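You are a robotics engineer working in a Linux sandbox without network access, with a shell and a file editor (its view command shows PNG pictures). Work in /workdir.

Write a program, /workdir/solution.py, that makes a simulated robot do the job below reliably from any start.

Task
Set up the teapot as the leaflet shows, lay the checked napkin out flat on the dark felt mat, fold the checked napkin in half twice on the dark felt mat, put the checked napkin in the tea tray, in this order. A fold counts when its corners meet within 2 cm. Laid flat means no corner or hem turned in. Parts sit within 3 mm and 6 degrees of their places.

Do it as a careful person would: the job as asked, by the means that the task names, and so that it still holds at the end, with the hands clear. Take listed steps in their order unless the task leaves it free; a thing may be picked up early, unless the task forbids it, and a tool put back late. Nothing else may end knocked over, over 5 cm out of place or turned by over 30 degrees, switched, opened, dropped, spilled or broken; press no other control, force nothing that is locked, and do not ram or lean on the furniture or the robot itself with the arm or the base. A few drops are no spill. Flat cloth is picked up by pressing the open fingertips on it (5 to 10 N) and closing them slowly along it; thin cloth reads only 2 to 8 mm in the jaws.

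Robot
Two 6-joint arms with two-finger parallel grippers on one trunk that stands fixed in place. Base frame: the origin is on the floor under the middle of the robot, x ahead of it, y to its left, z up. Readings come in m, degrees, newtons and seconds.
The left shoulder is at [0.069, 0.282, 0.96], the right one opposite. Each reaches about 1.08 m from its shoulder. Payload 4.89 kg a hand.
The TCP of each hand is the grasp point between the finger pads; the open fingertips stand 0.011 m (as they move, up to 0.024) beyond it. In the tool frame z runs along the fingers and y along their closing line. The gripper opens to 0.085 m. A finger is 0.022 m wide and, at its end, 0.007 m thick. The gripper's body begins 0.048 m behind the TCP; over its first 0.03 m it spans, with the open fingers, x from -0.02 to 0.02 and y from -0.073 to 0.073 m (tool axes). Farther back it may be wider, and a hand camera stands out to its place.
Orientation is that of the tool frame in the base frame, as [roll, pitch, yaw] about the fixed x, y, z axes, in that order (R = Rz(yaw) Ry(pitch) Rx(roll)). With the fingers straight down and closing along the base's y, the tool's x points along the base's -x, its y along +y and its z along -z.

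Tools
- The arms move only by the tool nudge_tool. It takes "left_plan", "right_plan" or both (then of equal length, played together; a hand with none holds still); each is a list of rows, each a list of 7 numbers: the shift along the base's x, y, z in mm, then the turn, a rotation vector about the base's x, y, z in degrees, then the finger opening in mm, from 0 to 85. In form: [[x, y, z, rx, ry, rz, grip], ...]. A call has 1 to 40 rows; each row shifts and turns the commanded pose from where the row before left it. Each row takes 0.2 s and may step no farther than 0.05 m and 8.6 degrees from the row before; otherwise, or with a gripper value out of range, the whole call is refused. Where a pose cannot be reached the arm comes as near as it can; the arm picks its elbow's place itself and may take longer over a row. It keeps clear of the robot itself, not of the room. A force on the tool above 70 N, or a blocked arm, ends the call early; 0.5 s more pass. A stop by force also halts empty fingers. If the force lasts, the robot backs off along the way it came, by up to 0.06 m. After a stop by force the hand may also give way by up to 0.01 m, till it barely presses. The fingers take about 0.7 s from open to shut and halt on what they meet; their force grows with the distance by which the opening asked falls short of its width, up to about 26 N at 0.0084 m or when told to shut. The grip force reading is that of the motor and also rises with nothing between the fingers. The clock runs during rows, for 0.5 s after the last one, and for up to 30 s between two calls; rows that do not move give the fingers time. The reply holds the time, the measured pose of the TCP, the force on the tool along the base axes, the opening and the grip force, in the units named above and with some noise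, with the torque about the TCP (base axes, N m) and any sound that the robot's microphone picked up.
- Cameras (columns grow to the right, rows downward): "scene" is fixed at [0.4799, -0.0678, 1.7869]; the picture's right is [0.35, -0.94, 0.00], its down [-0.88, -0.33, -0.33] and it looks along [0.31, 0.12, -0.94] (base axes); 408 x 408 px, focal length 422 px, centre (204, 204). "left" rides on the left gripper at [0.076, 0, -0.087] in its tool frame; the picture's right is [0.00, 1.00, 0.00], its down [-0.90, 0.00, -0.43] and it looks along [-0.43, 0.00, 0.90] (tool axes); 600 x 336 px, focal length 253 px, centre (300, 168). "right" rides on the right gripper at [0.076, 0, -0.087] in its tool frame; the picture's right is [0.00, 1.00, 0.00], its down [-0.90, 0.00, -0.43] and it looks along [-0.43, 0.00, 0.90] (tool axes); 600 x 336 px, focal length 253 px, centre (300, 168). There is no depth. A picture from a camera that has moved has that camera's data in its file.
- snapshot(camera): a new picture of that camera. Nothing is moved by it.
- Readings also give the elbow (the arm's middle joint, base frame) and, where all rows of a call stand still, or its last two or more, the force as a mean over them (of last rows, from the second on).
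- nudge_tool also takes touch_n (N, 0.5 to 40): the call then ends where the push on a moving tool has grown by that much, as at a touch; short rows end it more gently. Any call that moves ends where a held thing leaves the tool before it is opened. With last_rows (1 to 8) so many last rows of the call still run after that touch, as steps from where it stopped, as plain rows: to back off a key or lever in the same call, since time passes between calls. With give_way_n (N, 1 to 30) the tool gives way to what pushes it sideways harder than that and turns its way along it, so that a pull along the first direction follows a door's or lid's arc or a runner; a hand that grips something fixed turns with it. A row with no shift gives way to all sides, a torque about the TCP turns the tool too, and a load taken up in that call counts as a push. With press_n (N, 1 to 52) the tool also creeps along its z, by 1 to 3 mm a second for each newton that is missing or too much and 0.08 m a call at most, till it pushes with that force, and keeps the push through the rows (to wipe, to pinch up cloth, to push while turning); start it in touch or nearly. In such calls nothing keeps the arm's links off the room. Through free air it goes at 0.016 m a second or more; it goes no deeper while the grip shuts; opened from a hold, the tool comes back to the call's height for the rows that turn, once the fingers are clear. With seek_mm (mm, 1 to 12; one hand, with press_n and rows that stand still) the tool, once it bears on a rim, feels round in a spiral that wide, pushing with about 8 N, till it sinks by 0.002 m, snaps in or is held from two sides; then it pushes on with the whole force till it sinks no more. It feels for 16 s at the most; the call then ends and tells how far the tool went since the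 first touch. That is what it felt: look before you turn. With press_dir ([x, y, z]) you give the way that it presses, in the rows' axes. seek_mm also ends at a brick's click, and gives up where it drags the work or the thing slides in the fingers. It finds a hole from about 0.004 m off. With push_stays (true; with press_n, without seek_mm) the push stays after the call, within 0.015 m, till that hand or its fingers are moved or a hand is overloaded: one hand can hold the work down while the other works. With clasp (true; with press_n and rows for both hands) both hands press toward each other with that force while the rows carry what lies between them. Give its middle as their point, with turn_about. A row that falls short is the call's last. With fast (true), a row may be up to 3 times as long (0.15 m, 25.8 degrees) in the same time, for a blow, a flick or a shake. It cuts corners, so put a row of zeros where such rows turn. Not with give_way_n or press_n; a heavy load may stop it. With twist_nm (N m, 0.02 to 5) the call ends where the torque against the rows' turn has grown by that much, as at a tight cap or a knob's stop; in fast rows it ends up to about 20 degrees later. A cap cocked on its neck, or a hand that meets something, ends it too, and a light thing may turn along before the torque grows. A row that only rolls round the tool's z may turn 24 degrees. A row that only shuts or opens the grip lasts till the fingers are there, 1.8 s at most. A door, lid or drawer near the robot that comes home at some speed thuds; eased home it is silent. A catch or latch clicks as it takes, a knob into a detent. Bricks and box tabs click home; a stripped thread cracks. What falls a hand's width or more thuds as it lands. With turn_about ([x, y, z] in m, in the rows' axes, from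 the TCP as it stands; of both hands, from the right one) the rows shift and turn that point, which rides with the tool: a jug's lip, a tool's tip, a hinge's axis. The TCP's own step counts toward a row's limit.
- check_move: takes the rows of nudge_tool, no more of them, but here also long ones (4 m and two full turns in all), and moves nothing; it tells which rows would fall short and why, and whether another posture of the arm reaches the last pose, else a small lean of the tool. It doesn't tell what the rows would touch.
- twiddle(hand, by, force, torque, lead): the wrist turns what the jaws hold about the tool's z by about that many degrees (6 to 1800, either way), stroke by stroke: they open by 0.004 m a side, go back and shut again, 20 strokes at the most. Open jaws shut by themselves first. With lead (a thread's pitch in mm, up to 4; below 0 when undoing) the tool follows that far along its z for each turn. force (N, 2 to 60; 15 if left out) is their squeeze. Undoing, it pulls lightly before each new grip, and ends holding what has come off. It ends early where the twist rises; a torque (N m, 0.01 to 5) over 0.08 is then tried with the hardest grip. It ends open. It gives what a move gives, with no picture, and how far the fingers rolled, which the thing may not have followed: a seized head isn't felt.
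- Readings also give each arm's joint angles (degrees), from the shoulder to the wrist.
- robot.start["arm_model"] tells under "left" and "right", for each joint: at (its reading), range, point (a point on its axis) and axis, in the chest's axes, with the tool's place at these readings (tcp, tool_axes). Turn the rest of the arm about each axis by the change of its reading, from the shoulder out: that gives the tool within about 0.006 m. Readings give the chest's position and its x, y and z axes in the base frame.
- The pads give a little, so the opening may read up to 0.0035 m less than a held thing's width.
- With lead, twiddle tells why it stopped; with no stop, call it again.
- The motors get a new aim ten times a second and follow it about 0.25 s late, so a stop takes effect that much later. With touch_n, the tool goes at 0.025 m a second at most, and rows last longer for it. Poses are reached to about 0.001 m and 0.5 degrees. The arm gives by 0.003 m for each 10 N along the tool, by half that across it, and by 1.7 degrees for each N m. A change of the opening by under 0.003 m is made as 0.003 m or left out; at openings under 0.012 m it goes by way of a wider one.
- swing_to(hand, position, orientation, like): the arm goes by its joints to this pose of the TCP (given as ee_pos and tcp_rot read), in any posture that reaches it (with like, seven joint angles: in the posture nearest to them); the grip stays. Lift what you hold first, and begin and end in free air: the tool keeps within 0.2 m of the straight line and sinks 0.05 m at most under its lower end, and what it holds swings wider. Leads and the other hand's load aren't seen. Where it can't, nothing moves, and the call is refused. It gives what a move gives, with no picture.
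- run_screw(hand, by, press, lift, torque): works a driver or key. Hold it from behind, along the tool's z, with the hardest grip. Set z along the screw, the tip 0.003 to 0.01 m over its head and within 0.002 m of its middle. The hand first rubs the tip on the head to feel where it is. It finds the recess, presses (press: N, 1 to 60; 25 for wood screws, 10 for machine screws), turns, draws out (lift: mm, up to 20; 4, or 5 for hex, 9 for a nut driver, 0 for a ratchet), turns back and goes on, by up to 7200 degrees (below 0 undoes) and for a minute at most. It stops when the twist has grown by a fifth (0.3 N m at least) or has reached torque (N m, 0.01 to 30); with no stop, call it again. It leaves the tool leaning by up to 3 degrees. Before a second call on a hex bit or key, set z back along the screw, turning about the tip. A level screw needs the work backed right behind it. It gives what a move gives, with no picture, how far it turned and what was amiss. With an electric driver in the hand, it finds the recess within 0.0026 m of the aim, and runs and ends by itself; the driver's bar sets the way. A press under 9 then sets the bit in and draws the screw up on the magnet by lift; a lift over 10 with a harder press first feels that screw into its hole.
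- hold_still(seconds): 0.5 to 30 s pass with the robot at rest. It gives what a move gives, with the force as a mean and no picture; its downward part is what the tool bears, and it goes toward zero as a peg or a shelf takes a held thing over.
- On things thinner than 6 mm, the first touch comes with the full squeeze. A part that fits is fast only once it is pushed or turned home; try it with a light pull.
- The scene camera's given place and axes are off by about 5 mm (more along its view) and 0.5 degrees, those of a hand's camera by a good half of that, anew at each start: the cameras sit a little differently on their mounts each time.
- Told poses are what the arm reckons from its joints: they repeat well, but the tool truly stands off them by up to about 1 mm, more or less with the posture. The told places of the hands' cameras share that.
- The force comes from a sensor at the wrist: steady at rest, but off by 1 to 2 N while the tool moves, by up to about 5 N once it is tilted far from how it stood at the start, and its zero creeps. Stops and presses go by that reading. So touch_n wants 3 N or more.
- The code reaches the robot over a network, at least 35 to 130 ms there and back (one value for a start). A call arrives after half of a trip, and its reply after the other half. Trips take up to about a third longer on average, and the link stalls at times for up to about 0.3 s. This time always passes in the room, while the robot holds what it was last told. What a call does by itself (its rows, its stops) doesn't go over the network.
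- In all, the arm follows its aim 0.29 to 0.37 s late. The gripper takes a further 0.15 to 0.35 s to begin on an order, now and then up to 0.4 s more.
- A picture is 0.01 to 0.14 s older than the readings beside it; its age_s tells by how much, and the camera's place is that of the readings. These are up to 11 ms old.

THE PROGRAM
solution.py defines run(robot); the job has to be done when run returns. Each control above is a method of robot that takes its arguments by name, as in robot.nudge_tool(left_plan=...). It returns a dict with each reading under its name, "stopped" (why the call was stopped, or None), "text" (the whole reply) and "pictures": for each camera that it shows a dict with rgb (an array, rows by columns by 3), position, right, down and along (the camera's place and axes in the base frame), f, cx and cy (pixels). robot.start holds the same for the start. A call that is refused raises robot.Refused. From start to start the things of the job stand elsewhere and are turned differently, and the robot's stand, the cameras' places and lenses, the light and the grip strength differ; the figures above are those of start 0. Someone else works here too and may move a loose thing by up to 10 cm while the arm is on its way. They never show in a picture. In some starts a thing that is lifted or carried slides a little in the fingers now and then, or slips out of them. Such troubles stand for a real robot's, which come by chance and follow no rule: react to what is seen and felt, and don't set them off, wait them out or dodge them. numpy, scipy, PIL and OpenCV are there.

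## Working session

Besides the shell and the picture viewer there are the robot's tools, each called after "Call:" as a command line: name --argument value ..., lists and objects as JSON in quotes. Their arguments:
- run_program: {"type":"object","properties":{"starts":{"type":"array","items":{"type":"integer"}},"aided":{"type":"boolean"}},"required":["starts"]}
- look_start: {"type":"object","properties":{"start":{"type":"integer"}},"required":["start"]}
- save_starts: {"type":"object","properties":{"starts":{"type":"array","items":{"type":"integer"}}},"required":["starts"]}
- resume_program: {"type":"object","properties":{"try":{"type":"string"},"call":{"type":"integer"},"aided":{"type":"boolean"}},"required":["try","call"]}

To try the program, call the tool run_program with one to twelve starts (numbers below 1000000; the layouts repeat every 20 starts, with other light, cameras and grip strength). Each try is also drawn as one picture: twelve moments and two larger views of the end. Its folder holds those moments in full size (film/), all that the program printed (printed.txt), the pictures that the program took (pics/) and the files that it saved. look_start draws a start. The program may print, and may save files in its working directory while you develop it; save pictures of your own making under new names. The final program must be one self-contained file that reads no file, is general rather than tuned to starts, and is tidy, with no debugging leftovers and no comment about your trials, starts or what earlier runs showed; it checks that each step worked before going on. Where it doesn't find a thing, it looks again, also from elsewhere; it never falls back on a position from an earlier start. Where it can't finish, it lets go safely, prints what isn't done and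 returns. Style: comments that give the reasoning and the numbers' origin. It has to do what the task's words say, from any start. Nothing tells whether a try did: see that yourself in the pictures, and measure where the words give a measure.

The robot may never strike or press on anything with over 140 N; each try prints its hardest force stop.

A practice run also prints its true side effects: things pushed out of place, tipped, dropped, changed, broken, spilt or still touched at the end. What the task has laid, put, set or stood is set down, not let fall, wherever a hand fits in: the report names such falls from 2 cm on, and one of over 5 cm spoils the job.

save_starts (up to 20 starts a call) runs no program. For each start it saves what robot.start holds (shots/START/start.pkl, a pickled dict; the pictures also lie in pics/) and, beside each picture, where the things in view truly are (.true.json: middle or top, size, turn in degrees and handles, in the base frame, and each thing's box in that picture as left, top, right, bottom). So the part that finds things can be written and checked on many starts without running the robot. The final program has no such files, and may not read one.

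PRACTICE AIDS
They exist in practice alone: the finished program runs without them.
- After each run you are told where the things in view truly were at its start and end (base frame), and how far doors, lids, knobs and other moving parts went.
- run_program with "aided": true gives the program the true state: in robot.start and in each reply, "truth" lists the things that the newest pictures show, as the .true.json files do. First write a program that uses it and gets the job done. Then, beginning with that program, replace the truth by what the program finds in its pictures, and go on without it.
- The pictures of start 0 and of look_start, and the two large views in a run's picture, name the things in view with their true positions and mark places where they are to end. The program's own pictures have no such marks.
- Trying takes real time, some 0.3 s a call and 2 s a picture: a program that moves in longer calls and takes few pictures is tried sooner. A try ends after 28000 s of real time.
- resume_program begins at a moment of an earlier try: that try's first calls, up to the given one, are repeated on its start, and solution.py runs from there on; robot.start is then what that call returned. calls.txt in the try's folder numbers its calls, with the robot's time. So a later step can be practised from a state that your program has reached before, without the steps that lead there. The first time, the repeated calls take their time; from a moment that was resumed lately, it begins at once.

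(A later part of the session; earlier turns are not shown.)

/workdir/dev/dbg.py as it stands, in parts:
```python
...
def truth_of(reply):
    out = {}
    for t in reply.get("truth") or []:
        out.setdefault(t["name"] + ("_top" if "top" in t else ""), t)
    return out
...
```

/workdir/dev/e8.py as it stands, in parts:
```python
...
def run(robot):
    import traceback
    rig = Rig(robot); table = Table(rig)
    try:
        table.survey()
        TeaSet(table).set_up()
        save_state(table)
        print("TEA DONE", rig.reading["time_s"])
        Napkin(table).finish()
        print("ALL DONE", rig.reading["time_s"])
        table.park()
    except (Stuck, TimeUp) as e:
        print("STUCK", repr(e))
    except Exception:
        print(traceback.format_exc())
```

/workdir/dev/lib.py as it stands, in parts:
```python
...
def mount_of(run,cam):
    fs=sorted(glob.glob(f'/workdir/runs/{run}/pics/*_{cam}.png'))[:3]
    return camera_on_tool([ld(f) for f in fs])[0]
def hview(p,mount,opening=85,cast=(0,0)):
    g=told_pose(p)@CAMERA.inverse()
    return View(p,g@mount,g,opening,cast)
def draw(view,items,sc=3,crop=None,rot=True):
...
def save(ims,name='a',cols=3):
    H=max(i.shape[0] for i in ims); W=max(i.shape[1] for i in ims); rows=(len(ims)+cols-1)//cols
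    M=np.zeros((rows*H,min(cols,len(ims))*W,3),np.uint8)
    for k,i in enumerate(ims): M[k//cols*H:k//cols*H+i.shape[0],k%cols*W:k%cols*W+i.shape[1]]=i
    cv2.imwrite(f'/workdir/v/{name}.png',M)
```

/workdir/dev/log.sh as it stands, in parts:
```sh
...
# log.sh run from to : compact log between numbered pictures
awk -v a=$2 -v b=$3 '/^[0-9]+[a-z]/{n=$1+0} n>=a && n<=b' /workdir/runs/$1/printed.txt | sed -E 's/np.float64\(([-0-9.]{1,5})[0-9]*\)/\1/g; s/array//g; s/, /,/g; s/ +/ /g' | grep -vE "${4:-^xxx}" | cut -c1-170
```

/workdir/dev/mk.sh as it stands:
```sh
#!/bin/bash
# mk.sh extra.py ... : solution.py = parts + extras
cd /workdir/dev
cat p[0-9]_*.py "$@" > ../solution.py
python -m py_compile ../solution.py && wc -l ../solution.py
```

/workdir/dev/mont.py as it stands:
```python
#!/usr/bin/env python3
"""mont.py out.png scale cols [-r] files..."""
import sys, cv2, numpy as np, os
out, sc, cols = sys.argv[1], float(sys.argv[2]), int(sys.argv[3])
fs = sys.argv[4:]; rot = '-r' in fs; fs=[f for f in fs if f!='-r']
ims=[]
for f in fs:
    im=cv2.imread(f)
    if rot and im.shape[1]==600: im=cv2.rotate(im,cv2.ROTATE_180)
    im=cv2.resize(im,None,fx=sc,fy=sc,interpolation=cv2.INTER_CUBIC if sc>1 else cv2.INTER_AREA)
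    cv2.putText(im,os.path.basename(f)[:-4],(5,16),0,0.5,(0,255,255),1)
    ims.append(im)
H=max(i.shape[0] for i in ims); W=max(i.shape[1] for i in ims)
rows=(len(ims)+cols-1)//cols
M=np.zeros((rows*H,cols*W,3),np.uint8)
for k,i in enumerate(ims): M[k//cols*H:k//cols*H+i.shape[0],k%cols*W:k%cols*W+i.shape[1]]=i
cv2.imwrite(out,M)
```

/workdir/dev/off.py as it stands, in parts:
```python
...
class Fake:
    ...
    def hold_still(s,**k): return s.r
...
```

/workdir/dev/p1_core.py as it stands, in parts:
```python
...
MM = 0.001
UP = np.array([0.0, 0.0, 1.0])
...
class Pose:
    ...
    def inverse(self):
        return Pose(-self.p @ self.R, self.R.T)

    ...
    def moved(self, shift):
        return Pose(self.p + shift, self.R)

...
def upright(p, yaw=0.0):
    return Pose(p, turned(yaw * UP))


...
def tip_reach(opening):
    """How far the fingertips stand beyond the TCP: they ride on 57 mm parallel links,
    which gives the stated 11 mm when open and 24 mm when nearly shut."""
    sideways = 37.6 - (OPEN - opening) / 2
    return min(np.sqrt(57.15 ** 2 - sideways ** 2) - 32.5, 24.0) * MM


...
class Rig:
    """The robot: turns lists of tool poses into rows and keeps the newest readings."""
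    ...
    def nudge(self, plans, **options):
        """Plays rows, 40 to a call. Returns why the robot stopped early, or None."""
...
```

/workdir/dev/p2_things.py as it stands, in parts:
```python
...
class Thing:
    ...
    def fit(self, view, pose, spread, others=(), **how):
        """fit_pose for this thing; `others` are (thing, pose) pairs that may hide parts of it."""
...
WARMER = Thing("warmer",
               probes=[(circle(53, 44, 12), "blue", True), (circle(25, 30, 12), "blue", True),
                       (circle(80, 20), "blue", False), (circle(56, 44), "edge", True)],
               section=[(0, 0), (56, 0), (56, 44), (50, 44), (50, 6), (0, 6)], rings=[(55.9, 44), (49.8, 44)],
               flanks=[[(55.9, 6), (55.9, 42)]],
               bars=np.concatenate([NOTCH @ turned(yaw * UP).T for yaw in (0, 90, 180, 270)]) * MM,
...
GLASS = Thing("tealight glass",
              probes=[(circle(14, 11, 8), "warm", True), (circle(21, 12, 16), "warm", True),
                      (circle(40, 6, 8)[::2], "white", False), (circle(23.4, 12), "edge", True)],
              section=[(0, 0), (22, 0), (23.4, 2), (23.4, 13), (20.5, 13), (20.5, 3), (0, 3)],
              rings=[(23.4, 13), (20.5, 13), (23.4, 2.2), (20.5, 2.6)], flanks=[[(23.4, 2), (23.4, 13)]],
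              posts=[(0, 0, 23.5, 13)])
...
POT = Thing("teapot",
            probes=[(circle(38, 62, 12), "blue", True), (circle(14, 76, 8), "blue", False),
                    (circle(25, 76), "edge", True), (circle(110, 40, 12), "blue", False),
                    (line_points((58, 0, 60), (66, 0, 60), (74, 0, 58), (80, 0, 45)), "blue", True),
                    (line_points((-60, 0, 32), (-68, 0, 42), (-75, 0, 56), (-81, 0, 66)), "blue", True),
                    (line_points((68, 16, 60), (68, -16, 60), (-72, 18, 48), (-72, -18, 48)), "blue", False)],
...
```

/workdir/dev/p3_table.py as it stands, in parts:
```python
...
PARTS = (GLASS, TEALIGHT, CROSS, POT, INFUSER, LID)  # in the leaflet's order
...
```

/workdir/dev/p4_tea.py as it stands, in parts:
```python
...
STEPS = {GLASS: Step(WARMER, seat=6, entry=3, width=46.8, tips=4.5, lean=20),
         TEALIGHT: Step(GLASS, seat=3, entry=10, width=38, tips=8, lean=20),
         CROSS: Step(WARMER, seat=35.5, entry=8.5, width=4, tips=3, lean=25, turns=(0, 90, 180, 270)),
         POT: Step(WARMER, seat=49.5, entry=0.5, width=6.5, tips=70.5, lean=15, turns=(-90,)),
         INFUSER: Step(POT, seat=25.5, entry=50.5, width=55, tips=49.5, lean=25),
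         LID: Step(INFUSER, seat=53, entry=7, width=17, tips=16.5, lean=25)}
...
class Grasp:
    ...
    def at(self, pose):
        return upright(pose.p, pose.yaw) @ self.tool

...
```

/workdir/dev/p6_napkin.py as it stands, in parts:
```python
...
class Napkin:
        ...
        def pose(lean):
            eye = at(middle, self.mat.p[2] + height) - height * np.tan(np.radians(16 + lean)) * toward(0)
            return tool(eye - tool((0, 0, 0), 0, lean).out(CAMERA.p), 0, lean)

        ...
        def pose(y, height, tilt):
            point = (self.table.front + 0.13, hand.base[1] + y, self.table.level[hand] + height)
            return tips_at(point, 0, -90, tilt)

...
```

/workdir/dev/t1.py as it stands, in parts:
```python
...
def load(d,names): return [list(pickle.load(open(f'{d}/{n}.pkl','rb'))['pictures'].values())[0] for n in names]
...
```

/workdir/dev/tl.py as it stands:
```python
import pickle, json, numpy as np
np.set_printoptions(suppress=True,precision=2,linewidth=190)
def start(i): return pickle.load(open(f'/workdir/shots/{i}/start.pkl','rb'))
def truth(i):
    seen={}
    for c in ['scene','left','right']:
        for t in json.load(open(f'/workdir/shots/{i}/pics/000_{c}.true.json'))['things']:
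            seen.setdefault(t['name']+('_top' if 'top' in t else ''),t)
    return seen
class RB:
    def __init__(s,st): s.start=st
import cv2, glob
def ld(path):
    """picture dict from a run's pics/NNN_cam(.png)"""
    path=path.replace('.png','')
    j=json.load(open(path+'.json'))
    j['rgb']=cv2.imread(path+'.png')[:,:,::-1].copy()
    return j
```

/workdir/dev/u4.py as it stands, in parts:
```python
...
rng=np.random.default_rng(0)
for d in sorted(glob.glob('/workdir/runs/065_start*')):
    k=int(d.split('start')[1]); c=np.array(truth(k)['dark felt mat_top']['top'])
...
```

```bash
cd /workdir/dev; cat > u5.py <<'E'
from lib import *
import time,re
np.set_printoptions(precision=1)
NM={t.name:t for t in PARTS}
ims=[]
for d in sorted(glob.glob('/workdir/runs/065_start*')):
    L=open(d+'/printed.txt').read().split('TEA DONE')[0].splitlines()
    wl=[l for l in L if l.startswith('warmer ')][0]
    n=[float(x) for x in re.findall(r'-?\d+\.\d*',wl)]
    W=upright(n[:3],n[3])
    pics=sorted([f for f in glob.glob(d+'/pics/*.png') if 'scene' not in f],key=lambda f:int(os.path.basename(f).split('_')[0]))[6:]
    m=mount_of(d.split('/')[-1],'right')
    ev=[(i,l) for i,l in enumerate(L) if l.startswith(('measure','refit'))]
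    out=[];done=set()
    for (i,l),f in zip(ev,pics):
        if i+1<len(L) and L[i+1].startswith('insert'):
            th=NM[L[i+1][7:].split(' gap')[0]]
            if th in done: continue
            done.add(th)
            v=hview(ld(f),m,STEPS[th].width)
            pl={WARMER:W}
            for t in PARTS[:PARTS.index(th)+1]: pl[t]=upright(pl[STEPS[t].on].p+STEPS[t].seat*UP,-90*(t is POT))
            tz=v.gripper.out((0,0,tip_reach(STEPS[th].width)))[2]
            pl[th]=upright(at(pl[th].p,tz-STEPS[th].tips),pl[th].yaw)
            others=[(t,p) for t,p in pl.items() if t is not WARMER and t.solid.any()]
            t0=time.time()
            sp=(4,4,0,0,0,3*(PARTS.index(th)<=2))
            fits=[WARMER.fit(v,W.moved((a,b,0)),sp,others,reaches=(6,4,2,1.5)) for a,b in ((0,0),(.008,0),(-.008,0),(0,.008),(0,-.008))]
            p,s=max(fits,key=lambda f:f[1])
            out.append('%s %s %.1f s%.2f'%(th.name.split()[-1][:3],((p.p-W.p)/MM)[:2],p.yaw-W.yaw,s))
            if d.endswith('t3'): ims.append(draw(v,[(WARMER,p)],2,420))
    print(d[-7:],' | '.join(out),'%.1f'%(time.time()-t0))
save(ims,'a',3)
E
python u5.py
```

```text
_start0 gla [-0.1 -0.1] -0.0 s0.91 | tea [-0.3  0.2] 0.0 s0.90 | cro [-0.3  0.1] -0.0 s0.94 | tea [ 0.1 -0.2] 0.0 s0.81 | inf [13.   1.7] 0.0 s1.00 | lid [-0.3 -0. ] 0.0 s0.87 0.3
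start10 gla [0.4 0. ] 0.0 s0.79 | tea [-0.1 -0.4] -0.0 s0.91 | cro [ 0.1 -0.4] -0.4 s0.89 | tea [ 0.4 -0.2] 0.0 s0.92 | inf [0.5 0.7] 0.0 s0.96 | lid [0.3 0.3] 0.0 s0.86 0.3
start11 gla [-0.   0.6] 0.1 s0.93 | tea [-0.3  0.4] 0.0 s0.87 | cro [-0.3  0.2] 0.2 s0.86 | tea [0.1 0.1] 0.0 s0.77 | inf [-0.4 -0. ] 0.0 s1.00 | lid [-0.4 -0.1] 0.0 s0.88 0.3
start13 gla [-0.  -0.1] 0.1 s0.93 | tea [ 0.  -0.3] 0.0 s0.91 | cro [-0.1 -0.2] -0.1 s0.93 | tea [ 0.6 -0.5] 0.0 s0.71 | inf [-0.2 -0. ] 0.0 s0.83 | lid [-0.3  0. ] 0.0 s0.88 0.3
start14 gla [-0.6  0.1] -0.1 s0.89 | tea [-0.3 -0.1] -0.0 s0.88 | cro [-0.4  0.1] -0.1 s0.85 | tea [-0.2  0.1] 0.0 s0.78 | inf [ 0.  -0.1] 0.0 s0.74 | lid [-0.   0.3] 0.0 s0.83 0.3
start15 gla [-0.3  0.3] -0.0 s0.87 | tea [2.4 0.3] 0.3 s0.89 | cro [2.4 0.1] 0.2 s0.84 | tea [2.9 0.4] 0.0 s0.76 | inf [11.2 -0. ] 0.0 s0.76 | lid [12.   0.2] 0.0 s0.78 0.3
_start2 gla [ 0.1 -0.1] 0.1 s0.90 | tea [-0.2  0.1] 0.1 s0.85 | cro [-0.1  0.3] -0.2 s0.79 | tea [0.1 0.7] 0.0 s0.65 | inf [0.2 0.6] 0.0 s0.92 | lid [0.  0.1] 0.0 s0.84 0.3
_start3 gla [-0.1 -0. ] 0.0 s0.91 | tea [ 0.2 -0.2] 0.0 s0.90 | cro [-0.1 -0.2] -0.1 s0.91 | tea [-0.  -0.1] 0.0 s0.81 | inf [-0.2  0.1] 0.0 s0.94 | lid [-0.3 -0.3] 0.0 s0.82 0.3
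_start4 gla [-0.2 -0. ] 0.0 s0.90 | tea [ 0.  -0.1] 0.1 s0.92 | cro [ 0.1 -0.1] -0.1 s0.91 | tea [ 0.5 -0.5] 0.0 s0.69 | inf [13.  -0.7] 0.0 s1.00 | lid [-0.4 -0.5] 0.0 s0.90 0.3
_start5 gla [-0.4 -0.5] 0.0 s0.74 | tea [-0.1 -0.2] -0.1 s0.90 | cro [-0.1 -0.4] -0.0 s0.80 | tea [ 0.1 -0.7] 0.0 s0.80 | inf [-0.4 -0.2] 0.0 s0.90 | lid [-0.1 -0.3] 0.0 s0.86 0.3
_start7  1.2
_start8 gla [0.1 0.3] 0.1 s0.90 | tea [0.2 0.1] 0.1 s0.89 | cro [ 0.8 -0.3] -1.0 s0.32 | tea [-0.5 -9.6] 0.0 s0.34 0.2
```

View /workdir/v/a.png

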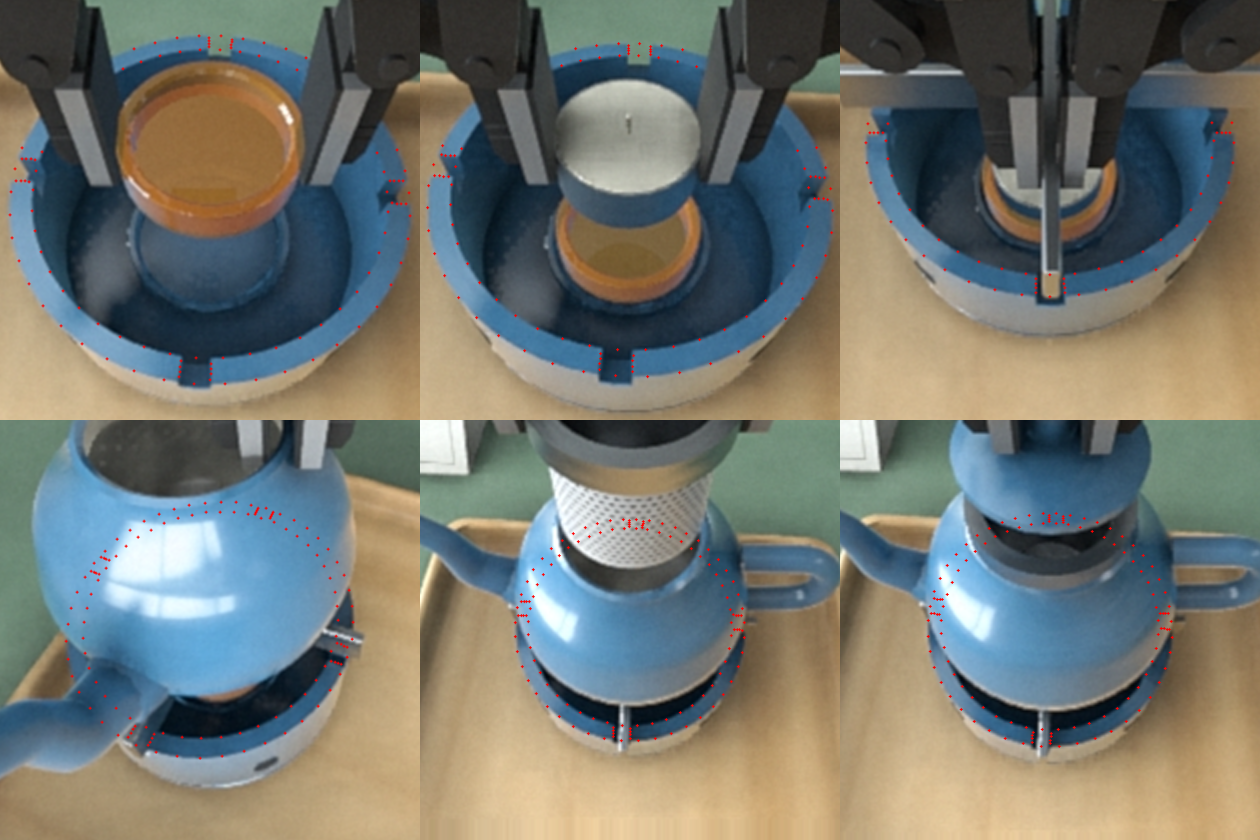

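```bash
cd /workdir/dev; cat > c43.py <<'E'
def run(robot):
    import pickle
    class Stub: start = pickle.load(open("/workdir/shots/8/start.pkl", "rb"))
    rig = Rig(Stub); rig.robot = robot; rig.reading = robot.hold_still(seconds=0.5)
    R = rig.right; R.grip = 0
    def w(label):
        t = truth_of(robot.snapshot(camera="scene"))
        print(label, R.pose.p, [(k, v.get("centre"), v.get("yaw")) for k, v in t.items() if "warmer" in k and "top" not in k])
    w("before")
    start = R.pose
    P = np.array([[0.7484,0.0451,0.7545],[0.7488,0.0252,0.7561],[0.7492,0.0054,0.7576],[0.7496,-0.0145,0.7591],[0.7499,-0.0344,0.7607],[0.7503,-0.0539,0.7644],[0.7528,-0.0707,0.7707],[0.7605,-0.0822,0.7836],[0.7725,-0.0981,0.7851],[0.7846,-0.1139,0.7855],[0.7966,-0.1298,0.7855],[0.8086,-0.1457,0.7855],[0.8207,-0.1616,0.7855],[0.8327,-0.1775,0.7855],[0.8436,-0.1919,0.7793],[0.855,-0.2069,0.7767],[0.867,-0.2227,0.7782],[0.879,-0.2385,0.7797],[0.891,-0.2544,0.7813],[0.8992,-0.2653,0.7957],[0.9108,-0.2806,0.7986],[0.9228,-0.2964,0.7995],[0.9349,-0.3123,0.7995],[0.9469,-0.3282,0.7995],[0.959,-0.3441,0.7995],[0.971,-0.36,0.7995]])
    P0 = np.array([0.7485, 0.0645, 0.7525])
    rows = [[*d / MM, 0, 0, 0, 0] for d in np.diff(np.r_[[P0], P], axis=0)]
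    rig.nudge({R: rows}); print(rig.reading["text"][:600])
    w("after")
E
./mk.sh dbg.py c43.py
```

```text
1965 ../solution.py
```

Call:
resume_program --try "065_start8" --call 72 --aided true

```text
start 8: the program ran to its end; ended at 129 s after 4 calls; force stops 0; side effects: wj cross is still touched; picture: runs/066_start8/film.png
truly, at the start (base frame, m): tealight glass middle [0.67, -0.046, 0.749], turned 72.0 degrees; tealight middle [0.829, -0.07, 0.751], turned 175.0 degrees; warmer cross middle [0.748, 0.065, 0.75], turned -90.0 degrees; teapot middle [0.93, 0.078, 0.781], turned 158.0 degrees; tea infuser middle [0.922, -0.088, 0.773], turned -173.0 degrees; teapot lid middle [0.779, -0.152, 0.759], turned -84.0 degrees; checked napkin middle [0.805, 0.324, 0.759], its own corners [[0.777, 0.434, 0.741], [0.749, 0.311, 0.742], [0.784, 0.226, 0.741], [0.874, 0.367, 0.741]], 30% lying open; dark felt mat top [0.828, -0.03, 0.743], turned 180.0 degrees; tea tray top [0.843, -0.36, 0.746], turned 180.0 degrees; tea tray middle [0.843, -0.36, 0.752], turned -90.0 degrees
truly, at the end (base frame, m): tealight glass middle [0.977, -0.36, 0.758], turned 44.0 degrees; tealight middle [0.976, -0.36, 0.764], turned 150.0 degrees; warmer cross middle [0.97, -0.36, 0.803], turned -90.0 degrees; teapot middle [0.93, 0.078, 0.781], turned 158.0 degrees; tea infuser middle [0.922, -0.088, 0.773], turned -173.0 degrees; teapot lid middle [0.779, -0.152, 0.759], turned -84.0 degrees; checked napkin middle [0.805, 0.324, 0.759], its own corners [[0.777, 0.434, 0.741], [0.749, 0.311, 0.742], [0.784, 0.226, 0.741], [0.874, 0.367, 0.741]], 30% lying open; dark felt mat top [0.828, -0.03, 0.743], turned 180.0 degrees; tea tray top [0.845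, -0.36, 0.746], turned 180.0 degrees; tea warmer middle [0.977, -0.359, 0.768], turned -92.0 degrees; tea tray middle [0.845, -0.36, 0.752], turned -90.0 degrees; tea set leaflet middle [1.175, -0.053, 0.873], turned -92.0 degrees
before [0.7264 0.0648 0.779 ] [('warmer cross', [0.748, 0.065, 0.76], -90.0)]
time_s: 129.0
left_ee_pos: [0.4212, 0.4505, 1.0108]
left_tcp_rot: [-179.8, 0.0, 179.8]
left_contact_force: [0.1, 0.1, -0.2]
left_ft_torque: [-0.04, 0.01, 0.0]
left_grip_width: 0.0852
left_gripper_force: 0.1
left_joint angles: [-26.7, -19.2, 0.0, 125.2, 105.9, 89.8, -26.9]
left_elbow: [-0.062, 0.3511, 1.361]
right_ee_pos: [0.9483, -0.36, 0.8255]
right_tcp_rot: [179.8, 0.3, 179.8]
right_contact_force: [1.0, 0.0, -1.1]
right_ft_torque: [-0.01, 0.17, -0.02]
right_grip_width: 0.0039
right_gripper_force: 16.9
right_joint angles: [-4.8, 67.0, 0.0, 31.6, 98.9, 89.8, -4.6]
right_elbow: [0.4502, -0.4461
after [ 0.9486 -0.3599  0.8259] [('warmer cross', [0.97, -0.36, 0.803], -90.0), ('tea warmer', [0.977, -0.359, 0.768], -92.0)]
```

```bash
cd /workdir/runs; for k in 15 0 3 4; do sed -E 's/np.float64\(([-0-9.]{1,6})[0-9]*\)/\1/g; s/array//g; s/ +/ /g' 065_start$k/printed.txt | grep -E "^(take|insert|sits)" | cut -c1-100 | tr '\n' ';'; echo; echo; done; grep -h "^sits" 065_start*/printed.txt | grep -v "^sits teapot \[" | awk '{print}' | sed -E 's/ +/ /g' | sort | head -70
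```

```text
take tealight glass right 52.622 10 45.6 None;insert tealight glass gap 4.992 tilt 0.226 slack 0.054;insert tealight glass gap 5.807 tilt 0.265 slack 0.057;insert tealight glass gap 5.389 tilt 0.182 slack 0.059;insert tealight glass gap 4.226 tilt 0.248 slack 0.068;insert tealight glass gap 1.399 tilt 0.324 slack 0.067;sits tealight glass [1.2089 0.899 0.5262] 0 0.557;take tealight right 65.58 5 38.1 None;insert tealight gap 0.388 tilt 0.157 slack 0.028;sits tealight [ 0.7176 -0.0157 -1.0347] 0 1.064;take warmer cross right 9.071 0 3.9 None;insert warmer cross gap 5.88 tilt 0.161 slack 0.028;insert warmer cross gap 6.416 tilt 0.19 slack 0.029;insert warmer cross gap -0.325 tilt 0.356 slack 0.029;sits warmer cross [-0.0777 -0.4926 0.3235] 0.471 0.629;take teapot left -23.513 5 6.7 None;take teapot right 42.391 0 6.7 None;insert teapot gap 1.22 tilt 0.321 slack 0.015;sits teapot [-0.5504 -0.5003 1.9099] 0.387 0.885;take tea infuser right 34.286 10 54.3 None;insert tea infuser gap -1.523 tilt 0.127 slack 0.023;sits tea infuser [ 0.4924 0.0171 -2.1451] 0 0.524;take teapot lid right 25.738 10 17.6 None;insert teapot lid gap 0.403 tilt 0.128 slack 0.022;sits teapot lid [-0.5271 0.4502 1.191 ] 0 0.322;

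take tealight glass right 26.939 5 46.2 None;insert tealight glass gap -0.352 tilt 0.137 slack 0.019;sits tealight glass [-0.5971 -0.0813 0.3679] 0 0.763;take tealight right 33.975 5 37.7 None;insert tealight gap -0.251 tilt 0.293 slack 0.026;sits tealight [ 0.7705 -0.5211 -1.7619] 0 0.452;take warmer cross right 25.181 0 4.1 None;insert warmer cross gap -2.042 tilt 0.157 slack 0.016;sits warmer cross [-0.0253 0.226 -0.5137] 0.035 0.53;take teapot left -33.002 5 7.5 None;take teapot right -4.81 5 6.5 None;insert teapot gap -1.214 tilt 0.424 slack 0.021;sits teapot [-0.7389 -0.3651 -0.1399] 0.176 0.465;take tea infuser right 25.508 10 53.7 None;insert tea infuser gap 0.092 tilt 0.308 slack 0.016;sits tea infuser [-0.159 0.2049 0.207 ] 0 0.088;take teapot lid right 33.16 10 17.7 None;insert teapot lid gap -0.189 tilt 0.181 slack 0.017;sits teapot lid [ 0.4882 -0.4551 0.9381] 0 0.079;

take tealight glass right 27.847 0 46.8 None;insert tealight glass gap 0.415 tilt 0.258 slack 0.01;sits tealight glass [0.1545 0.277 0.8964] 0 0.611;take tealight right 77.859 5 38.1 None;insert tealight gap 6.25 tilt 0.192 slack 0.038;insert tealight gap 0.564 tilt 0.382 slack 0.036;sits tealight [ 0.2467 0.5236 -2.1311] 0 0.579;take warmer cross right 15.34 0 3.9 None;insert warmer cross gap 3.814 tilt 0.197 slack 0.03;insert warmer cross gap 3.183 tilt 0.527 slack 0.032;insert warmer cross gap 3.833 tilt 0.393 slack 0.033;insert warmer cross gap 8.995 tilt 0.209 slack 0.036;insert warmer cross gap 3.603 tilt 0.271 slack 0.035;insert warmer cross gap 9.441 tilt 0.262 slack 0.037;sits warmer cross [ 1.188 -1.2822 1.4267] 0.255 0.016;take teapot right 24.786 15 6.7 None;insert teapot gap 0.436 tilt 0.127 slack 0.035;sits teapot [0.1896 0.1754 1.0996] 0.122 0.214;take tea infuser right 15.902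 10 54.0 None;insert tea infuser gap -0.784 tilt 0.218 slack 0.026;sits tea infuser [ 0.5738 0.0304 -1.0946] 0 0.642;take teapot lid right 21.551 10 17.6 None;insert teapot lid gap 0.453 tilt 0.195 slack 0.04;sits teapot lid [-0.4884 0.3943 0.425 ] 0 0.517;

take tealight glass right 20.379 0 46.4 None;insert tealight glass gap 24.281 tilt 3.853 slack -0.02;insert tealight glass gap 7.37 tilt 2.398 slack -0.02;insert tealight glass gap 5.077 tilt 1.978 slack -0.021;insert tealight glass gap 4.556 tilt 1.498 slack -0.014;insert tealight glass gap 2.969 tilt 0.966 slack -0.009;insert tealight glass gap -0.299 tilt 0.414 slack 0.002;sits tealight glass [-0.5574 -1.05 0.2066] 0 1.027;take tealight right 12.191 0 38.0 None;insert tealight gap 2.295 tilt 0.133 slack 0.02;sits tealight [ 1.1654 0.0949 -1.9777] 0 0.493;take warmer cross right -12.199 0 4.0 None;insert warmer cross gap -1.58 tilt 0.19 slack 0.031;sits warmer cross [-0.3065 0.87 -0.5045] 0.566 0.173;take teapot right 5.545 5 6.4 None;take teapot right -24.147 0 6.4 None;insert teapot gap 0.276 tilt 0.224 slack 0.016;sits teapot [ 0.3479 -0.5516 0.1431] 0.262 0.427;take tea infuser right 16.135 10 53.6 None;insert tea infuser gap -0.095 tilt 0.156 slack 0.026;sits tea infuser [-0.5251 0.1183 -0.2208] 0 0.513;take teapot lid right 10.475 10 17.6 None;insert teapot lid gap 0.46 tilt 0.209 slack 0.032;sits teapot lid [-0.6231 0.9232 0.6662] 0 0.307;

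sits tea infuser [ 0.0347 -0.0996 -1.4931] 0 0.414
sits tea infuser [ 0.4924 0.0171 -2.1451] 0 0.524
sits tea infuser [ 0.5017 0.7033 -0.4592] 0 0.364
sits tea infuser [ 0.5738 0.0304 -1.0946] 0 0.642
sits tea infuser [-0.159 0.2049 0.207 ] 0 0.088
sits tea infuser [-0.1891 0.5331 -0.7981] 0 0.693
sits tea infuser [-0.5251 0.1183 -0.2208] 0 0.513
sits tea infuser [-0.6466 -0.1599 0.1093] 0 0.254
sits tea infuser [-0.8343 0.0672 -0.3838] 0 0.452
sits tea infuser [0.0856 0.4256 0.0635] 0 0.44
sits tealight [ 0.1288 0.7202 -1.5481] 0 0.912
sits tealight [ 0.2467 0.5236 -2.1311] 0 0.579
sits tealight [ 0.4252 0.2296 -1.7693] 0 0.59
sits tealight [ 0.5282 0.6789 -1.7785] 0 0.481
sits tealight [ 0.6218 0.3179 -1.1751] 0 0.802
sits tealight [ 0.7176 -0.0157 -1.0347] 0 1.064
sits tealight [ 0.7705 -0.5211 -1.7619] 0 0.452
sits tealight [ 0.802 -0.8091 -1.425 ] 0 1.311
sits tealight [ 1.0552 -0.4066 -1.5519] 0 0.567
sits tealight [ 1.1137 0.7976 -1.8335] 0 0.145
sits tealight [ 1.1654 0.0949 -1.9777] 0 0.493
sits tealight glass [ 0.016 -0.0968 0.0289] 0 0.927
sits tealight glass [-0.0071 0.9106 0.982 ] 0 0.489
sits tealight glass [-0.2141 -0.1807 0.073 ] 0 0.435
sits tealight glass [-0.2467 -0.3663 -0.2678] 0 0.853
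sits tealight glass [-0.4358 -0.094 0.8343] 0 0.773
sits tealight glass [-0.5574 -1.05 0.2066] 0 1.027
sits tealight glass [-0.5677 0.6134 1.115 ] 0 0.565
sits tealight glass [-0.5971 -0.0813 0.3679] 0 0.763
sits tealight glass [0.0512 0.6575 0.0895] 0 0.508
sits tealight glass [0.1545 0.277 0.8964] 0 0.611
sits tealight glass [1.2089 0.899 0.5262] 0 0.557
sits teapot lid [ 0.4882 -0.4551 0.9381] 0 0.079
sits teapot lid [ 0.6463 -0.5202 0.9612] 0 0.5
sits teapot lid [ 0.8446 -0.4955 0.2432] 0 1.685
sits teapot lid [-0.4735 0.3505 0.8625] 0 0.729
sits teapot lid [-0.4884 0.3943 0.425 ] 0 0.517
sits teapot lid [-0.5271 0.4502 1.191 ] 0 0.322
sits teapot lid [-0.6231 0.9232 0.6662] 0 0.307
sits teapot lid [0.0287 1.1542 1.1101] 0 0.679
sits teapot lid [0.1867 0.1159 0.5212] 0 0.555
sits teapot lid [0.4846 0.5819 0.9855] 0 0.412
sits warmer cross [ 0.1892 0.5331 -0.6675] 0.412 0.661
sits warmer cross [ 1.188 -1.2822 1.4267] 0.255 0.016
sits warmer cross [ 2.7807 -1.6045 2.2232] 0.327 0.761
sits warmer cross [-0.0253 0.226 -0.5137] 0.035 0.53
sits warmer cross [-0.0777 -0.4926 0.3235] 0.471 0.629
sits warmer cross [-0.103 -0.0306 -0.0567] 0.005 0.236
sits warmer cross [-0.2934 0.083 -1.004 ] 0.219 0.713
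sits warmer cross [-0.3065 0.87 -0.5045] 0.566 0.173
sits warmer cross [-0.373 1.0083 -0.257 ] 0.194 0.394
sits warmer cross [-0.6513 1.098 -0.7885] 0.008 0.265
sits warmer cross [0.0721 0.0968 0.7339] 0.261 0.704
sits warmer cross [1.3992 0.3142 1.2183] 0.139 0.468
```

```bash
cd /workdir/runs; f() { sed -E 's/np.float64\(([-0-9.]{1,6})[0-9]*\)/\1/g; s/array//g; s/ +/ /g' 065_start$1/printed.txt | sed -n "$2p" | cut -c1-120; echo; }; f 4 1,22; f 15 1,20; f 3 20,42;  grep -c insert 065_start*/printed.txt
```

```text
cal left 0.878 [-0.001 0.0004 0.0065] [([ 0.8288, -0.13 , 0.7425]), ([ 0.8285, -0.1302, 0.7434])] -0.036 0.021
cal right 0.939 [-0.0002 -0.0036 -0.004 ] [([ 0.8274, -0.131 , 0.7425]), ([ 0.828 , -0.1314, 0.7425])] -0.041 0.01
measure warmer [ 0.9709 -0.4601 0.7472] 0.0 0.04 0.906
warmer [ 0.9709 -0.4602 0.7472] -0.117 [0.5904 0.1815]
measure tealight glass [ 0.6472 -0.2009 0.7432] -0.071 6.501 0.852
take tealight glass right 20.379 0 46.4 None
refit tealight glass [-0.3902 -0.5155 0.7594] 0.004 5.153 0.88
refit tealight glass [ 0.5158 -0.0293 -0.5907] 0.004 7.515 0.902
insert tealight glass gap 24.281 tilt 3.853 slack -0.02
refit tealight glass [-0.0709 -0.0056 0.0888] 0.004 3.337 0.955
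insert tealight glass gap 7.37 tilt 2.398 slack -0.02
refit tealight glass [-0.0861 -0.0256 0.1126] 0.007 2.278 0.91
insert tealight glass gap 5.077 tilt 1.978 slack -0.021
refit tealight glass [-0.0884 0.0064 0.0176] 0.003 1.201 0.917
insert tealight glass gap 4.556 tilt 1.498 slack -0.014
refit tealight glass [-0.1734 0.0663 -0.0247] -0.001 0.473 0.902
insert tealight glass gap 2.969 tilt 0.966 slack -0.009
refit tealight glass [-0.276 0.2659 -1.3742] 0.0 1.769 0.647
insert tealight glass gap -0.299 tilt 0.414 slack 0.002
refit tealight glass [-0.5574 -1.05 0.2066] -0.001 1.027 0.887
sits tealight glass [-0.5574 -1.05 0.2066] 0 1.027
measure tealight [ 0.8336 -0.2527 0.7427] 0.0 0.051 0.873

cal left 0.967 [0.0007 0.0013 0. ] [([0.8274, 0.0208, 0.7418]), ([0.8273, 0.0206, 0.7414])] -0.08 0.065
cal right 0.861 [-0.0019 -0.0013 0.0054] [([0.8274, 0.0182, 0.7407]), ([0.8272, 0.0176, 0.7399])] -0.054 0.064
measure warmer [ 0.9708 -0.3118 0.7458] 0.0 0.281 0.906
warmer [ 0.9711 -0.3118 0.7457] -0.07 [0.5186 0.1637]
measure tealight glass [0.8242 0.168 0.7411] -0.002 0.757 0.864
take tealight glass right 52.622 10 45.6 None
refit tealight glass [-0.6336 -0.9246 1.6735] 0.0 0.467 0.731
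refit tealight glass [-2.7748 1.0091 -0.1738] 0.03 3.334 0.562
insert tealight glass gap 4.992 tilt 0.226 slack 0.054
refit tealight glass [-1.0528 0.0671 0.6144] 0.002 1.857 0.559
insert tealight glass gap 5.807 tilt 0.265 slack 0.057
refit tealight glass [-0.5773 -0.0419 0.2961] 0.005 1.341 0.591
insert tealight glass gap 5.389 tilt 0.182 slack 0.059
refit tealight glass [ 2.2283 -1.3662 -2.8215] 0.054 3.48 0.659
insert tealight glass gap 4.226 tilt 0.248 slack 0.068
refit tealight glass [ 0.38 0.0007 -0.2215] 0.0 0.38 0.648
insert tealight glass gap 1.399 tilt 0.324 slack 0.067
refit tealight glass [1.2089 0.899 0.5262] -0.001 0.557 0.8
sits tealight glass [1.2089 0.899 0.5262] 0 0.557
measure tealight [ 0.9242 -0.0931 0.7426] -0.009 1.99 0.684

sits tealight [ 0.2467 0.5236 -2.1311] 0 0.579
measure warmer cross [0.7424 0.1027 0.7419] 15.34 0.557 1.0
take warmer cross right 15.34 0 3.9 None
refit warmer cross [-0.0728 0.2683 -0.1451] 0.009 0.299 1.0
refit warmer cross [-0.0005 -0.1351 0.3499] 0.096 0.19 0.833
insert warmer cross gap 3.814 tilt 0.197 slack 0.03
refit warmer cross [ 0.006 -0.1008 0.431 ] -0.007 0.878 1.0
insert warmer cross gap 3.183 tilt 0.527 slack 0.032
refit warmer cross [0.0074 0.0242 0.4146] -0.008 1.035 0.917
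insert warmer cross gap 3.833 tilt 0.393 slack 0.033
refit warmer cross [ 0.0008 -0.0872 0.1945] -0.199 0.397 0.75
insert warmer cross gap 8.995 tilt 0.209 slack 0.036
refit warmer cross [0.0001 0.0722 0.0794] 0.181 0.21 0.917
insert warmer cross gap 3.603 tilt 0.271 slack 0.035
refit warmer cross [ 0.004 -0.0731 0.3316] -0.126 0.791 1.0
insert warmer cross gap 9.441 tilt 0.262 slack 0.037
refit warmer cross [ 1.188 -1.2822 1.4267] 0.255 0.016 0.956
sits warmer cross [ 1.188 -1.2822 1.4267] 0.255 0.016
measure teapot [ 0.9507 -0.0117 0.7438] 2.675 0.478 0.874
take teapot right 24.786 15 6.7 None
refit teapot [-1.2581 -1.1478 1.0942] 2.13 0.909 0.875
refit teapot [-0.122 0.041 -0.4819] -0.021 0.776 0.815
insert teapot gap 0.436 tilt 0.127 slack 0.035

065_start0/printed.txt:6
065_start10/printed.txt:7
065_start11/printed.txt:6
065_start13/printed.txt:6
065_start14/printed.txt:6
065_start15/printed.txt:12
065_start2/printed.txt:6
065_start3/printed.txt:12
065_start4/printed.txt:11
065_start5/printed.txt:6
065_start7/printed.txt:0
065_start8/printed.txt:63
```

```bash
cd /workdir/runs/065_start15/pics; fs=$(ls *_right.png | sort -n | sed -n 5,12p); python /workdir/dev/mont.py /workdir/v/a.png 0.9 3 -r $fs
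```

```text
(no output)
```

View /workdir/v/a.png

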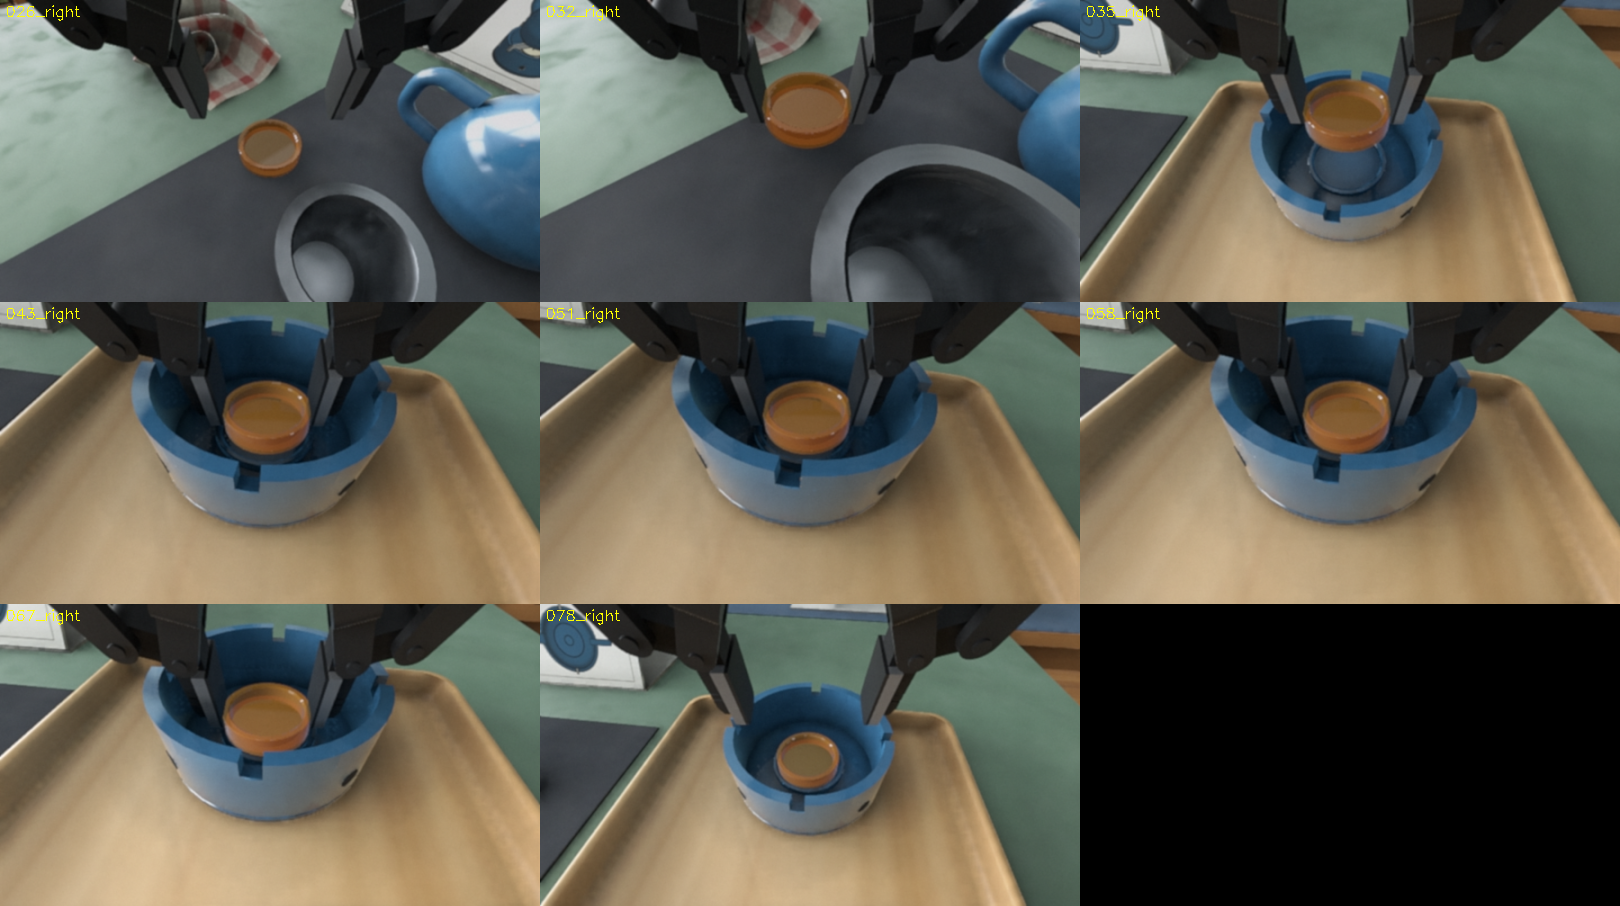

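```bash
cd /workdir/dev; cat > u6.py <<'E'
from lib import *
np.set_printoptions(precision=2)
run='065_start15'; m=mount_of(run,'right')
V={n:hview(ld(f'/workdir/runs/{run}/pics/{n}_right'),m,45.6) for n in ('032','035','043','051','058','067')}
P=upright((0.8242-0.0006,0.168-0.0009,0.7411+0.01+0.0017))
held=V['032'].gripper.inverse()@P
ims=[]
for n,v in V.items():
    pose=v.gripper@held
    out=[]
    for sp,re in (((0.7,0.7,0.7,1,1,0),(2,1.5)),((3,3,3,3,3,0),(5,3,2,1.5,1.5))):
        f,s=GLASS.fit(v,pose,sp,reaches=re); out.append(((f.p-pose.p)/MM,round(f.tilt,1),round(s,2)))
        if n in('032','035','043'): ims.append(draw(v,[(GLASS,f)],4,440))
    print(n,out)
save(ims,'a',3)
E
python u6.py
```

```text
032 [(array([-0.23,  0.19, -0.07]), np.float64(0.3), np.float64(0.72)), (array([-0.34,  0.14, -0.01]), np.float64(0.6), np.float64(0.72))]
035 [(array([-0.3 , -0.  , -0.06]), np.float64(1.1), np.float64(0.27)), (array([-2.82,  0.12,  0.63]), np.float64(0.3), np.float64(0.55))]
043 [(array([-0.47,  0.08, -0.31]), np.float64(3.9), np.float64(0.21)), (array([-3.03,  0.02,  0.55]), np.float64(2.5), np.float64(0.42))]
051 [(array([-0.46, -0.15, -0.39]), np.float64(5.7), np.float64(0.17)), (array([-3.19,  0.21,  0.79]), np.float64(4.5), np.float64(0.4))]
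058 [(array([-0.48, -0.16, -0.38]), np.float64(5.5), np.float64(0.18)), (array([-2.64, -0.02, -0.29]), np.float64(4.8), np.float64(0.45))]
067 [(array([-0.18, -0.08, -0.31]), np.float64(4.1), np.float64(0.22)), (array([-2.27,  0.15, -0.12]), np.float64(3.6), np.float64(0.42))]
```

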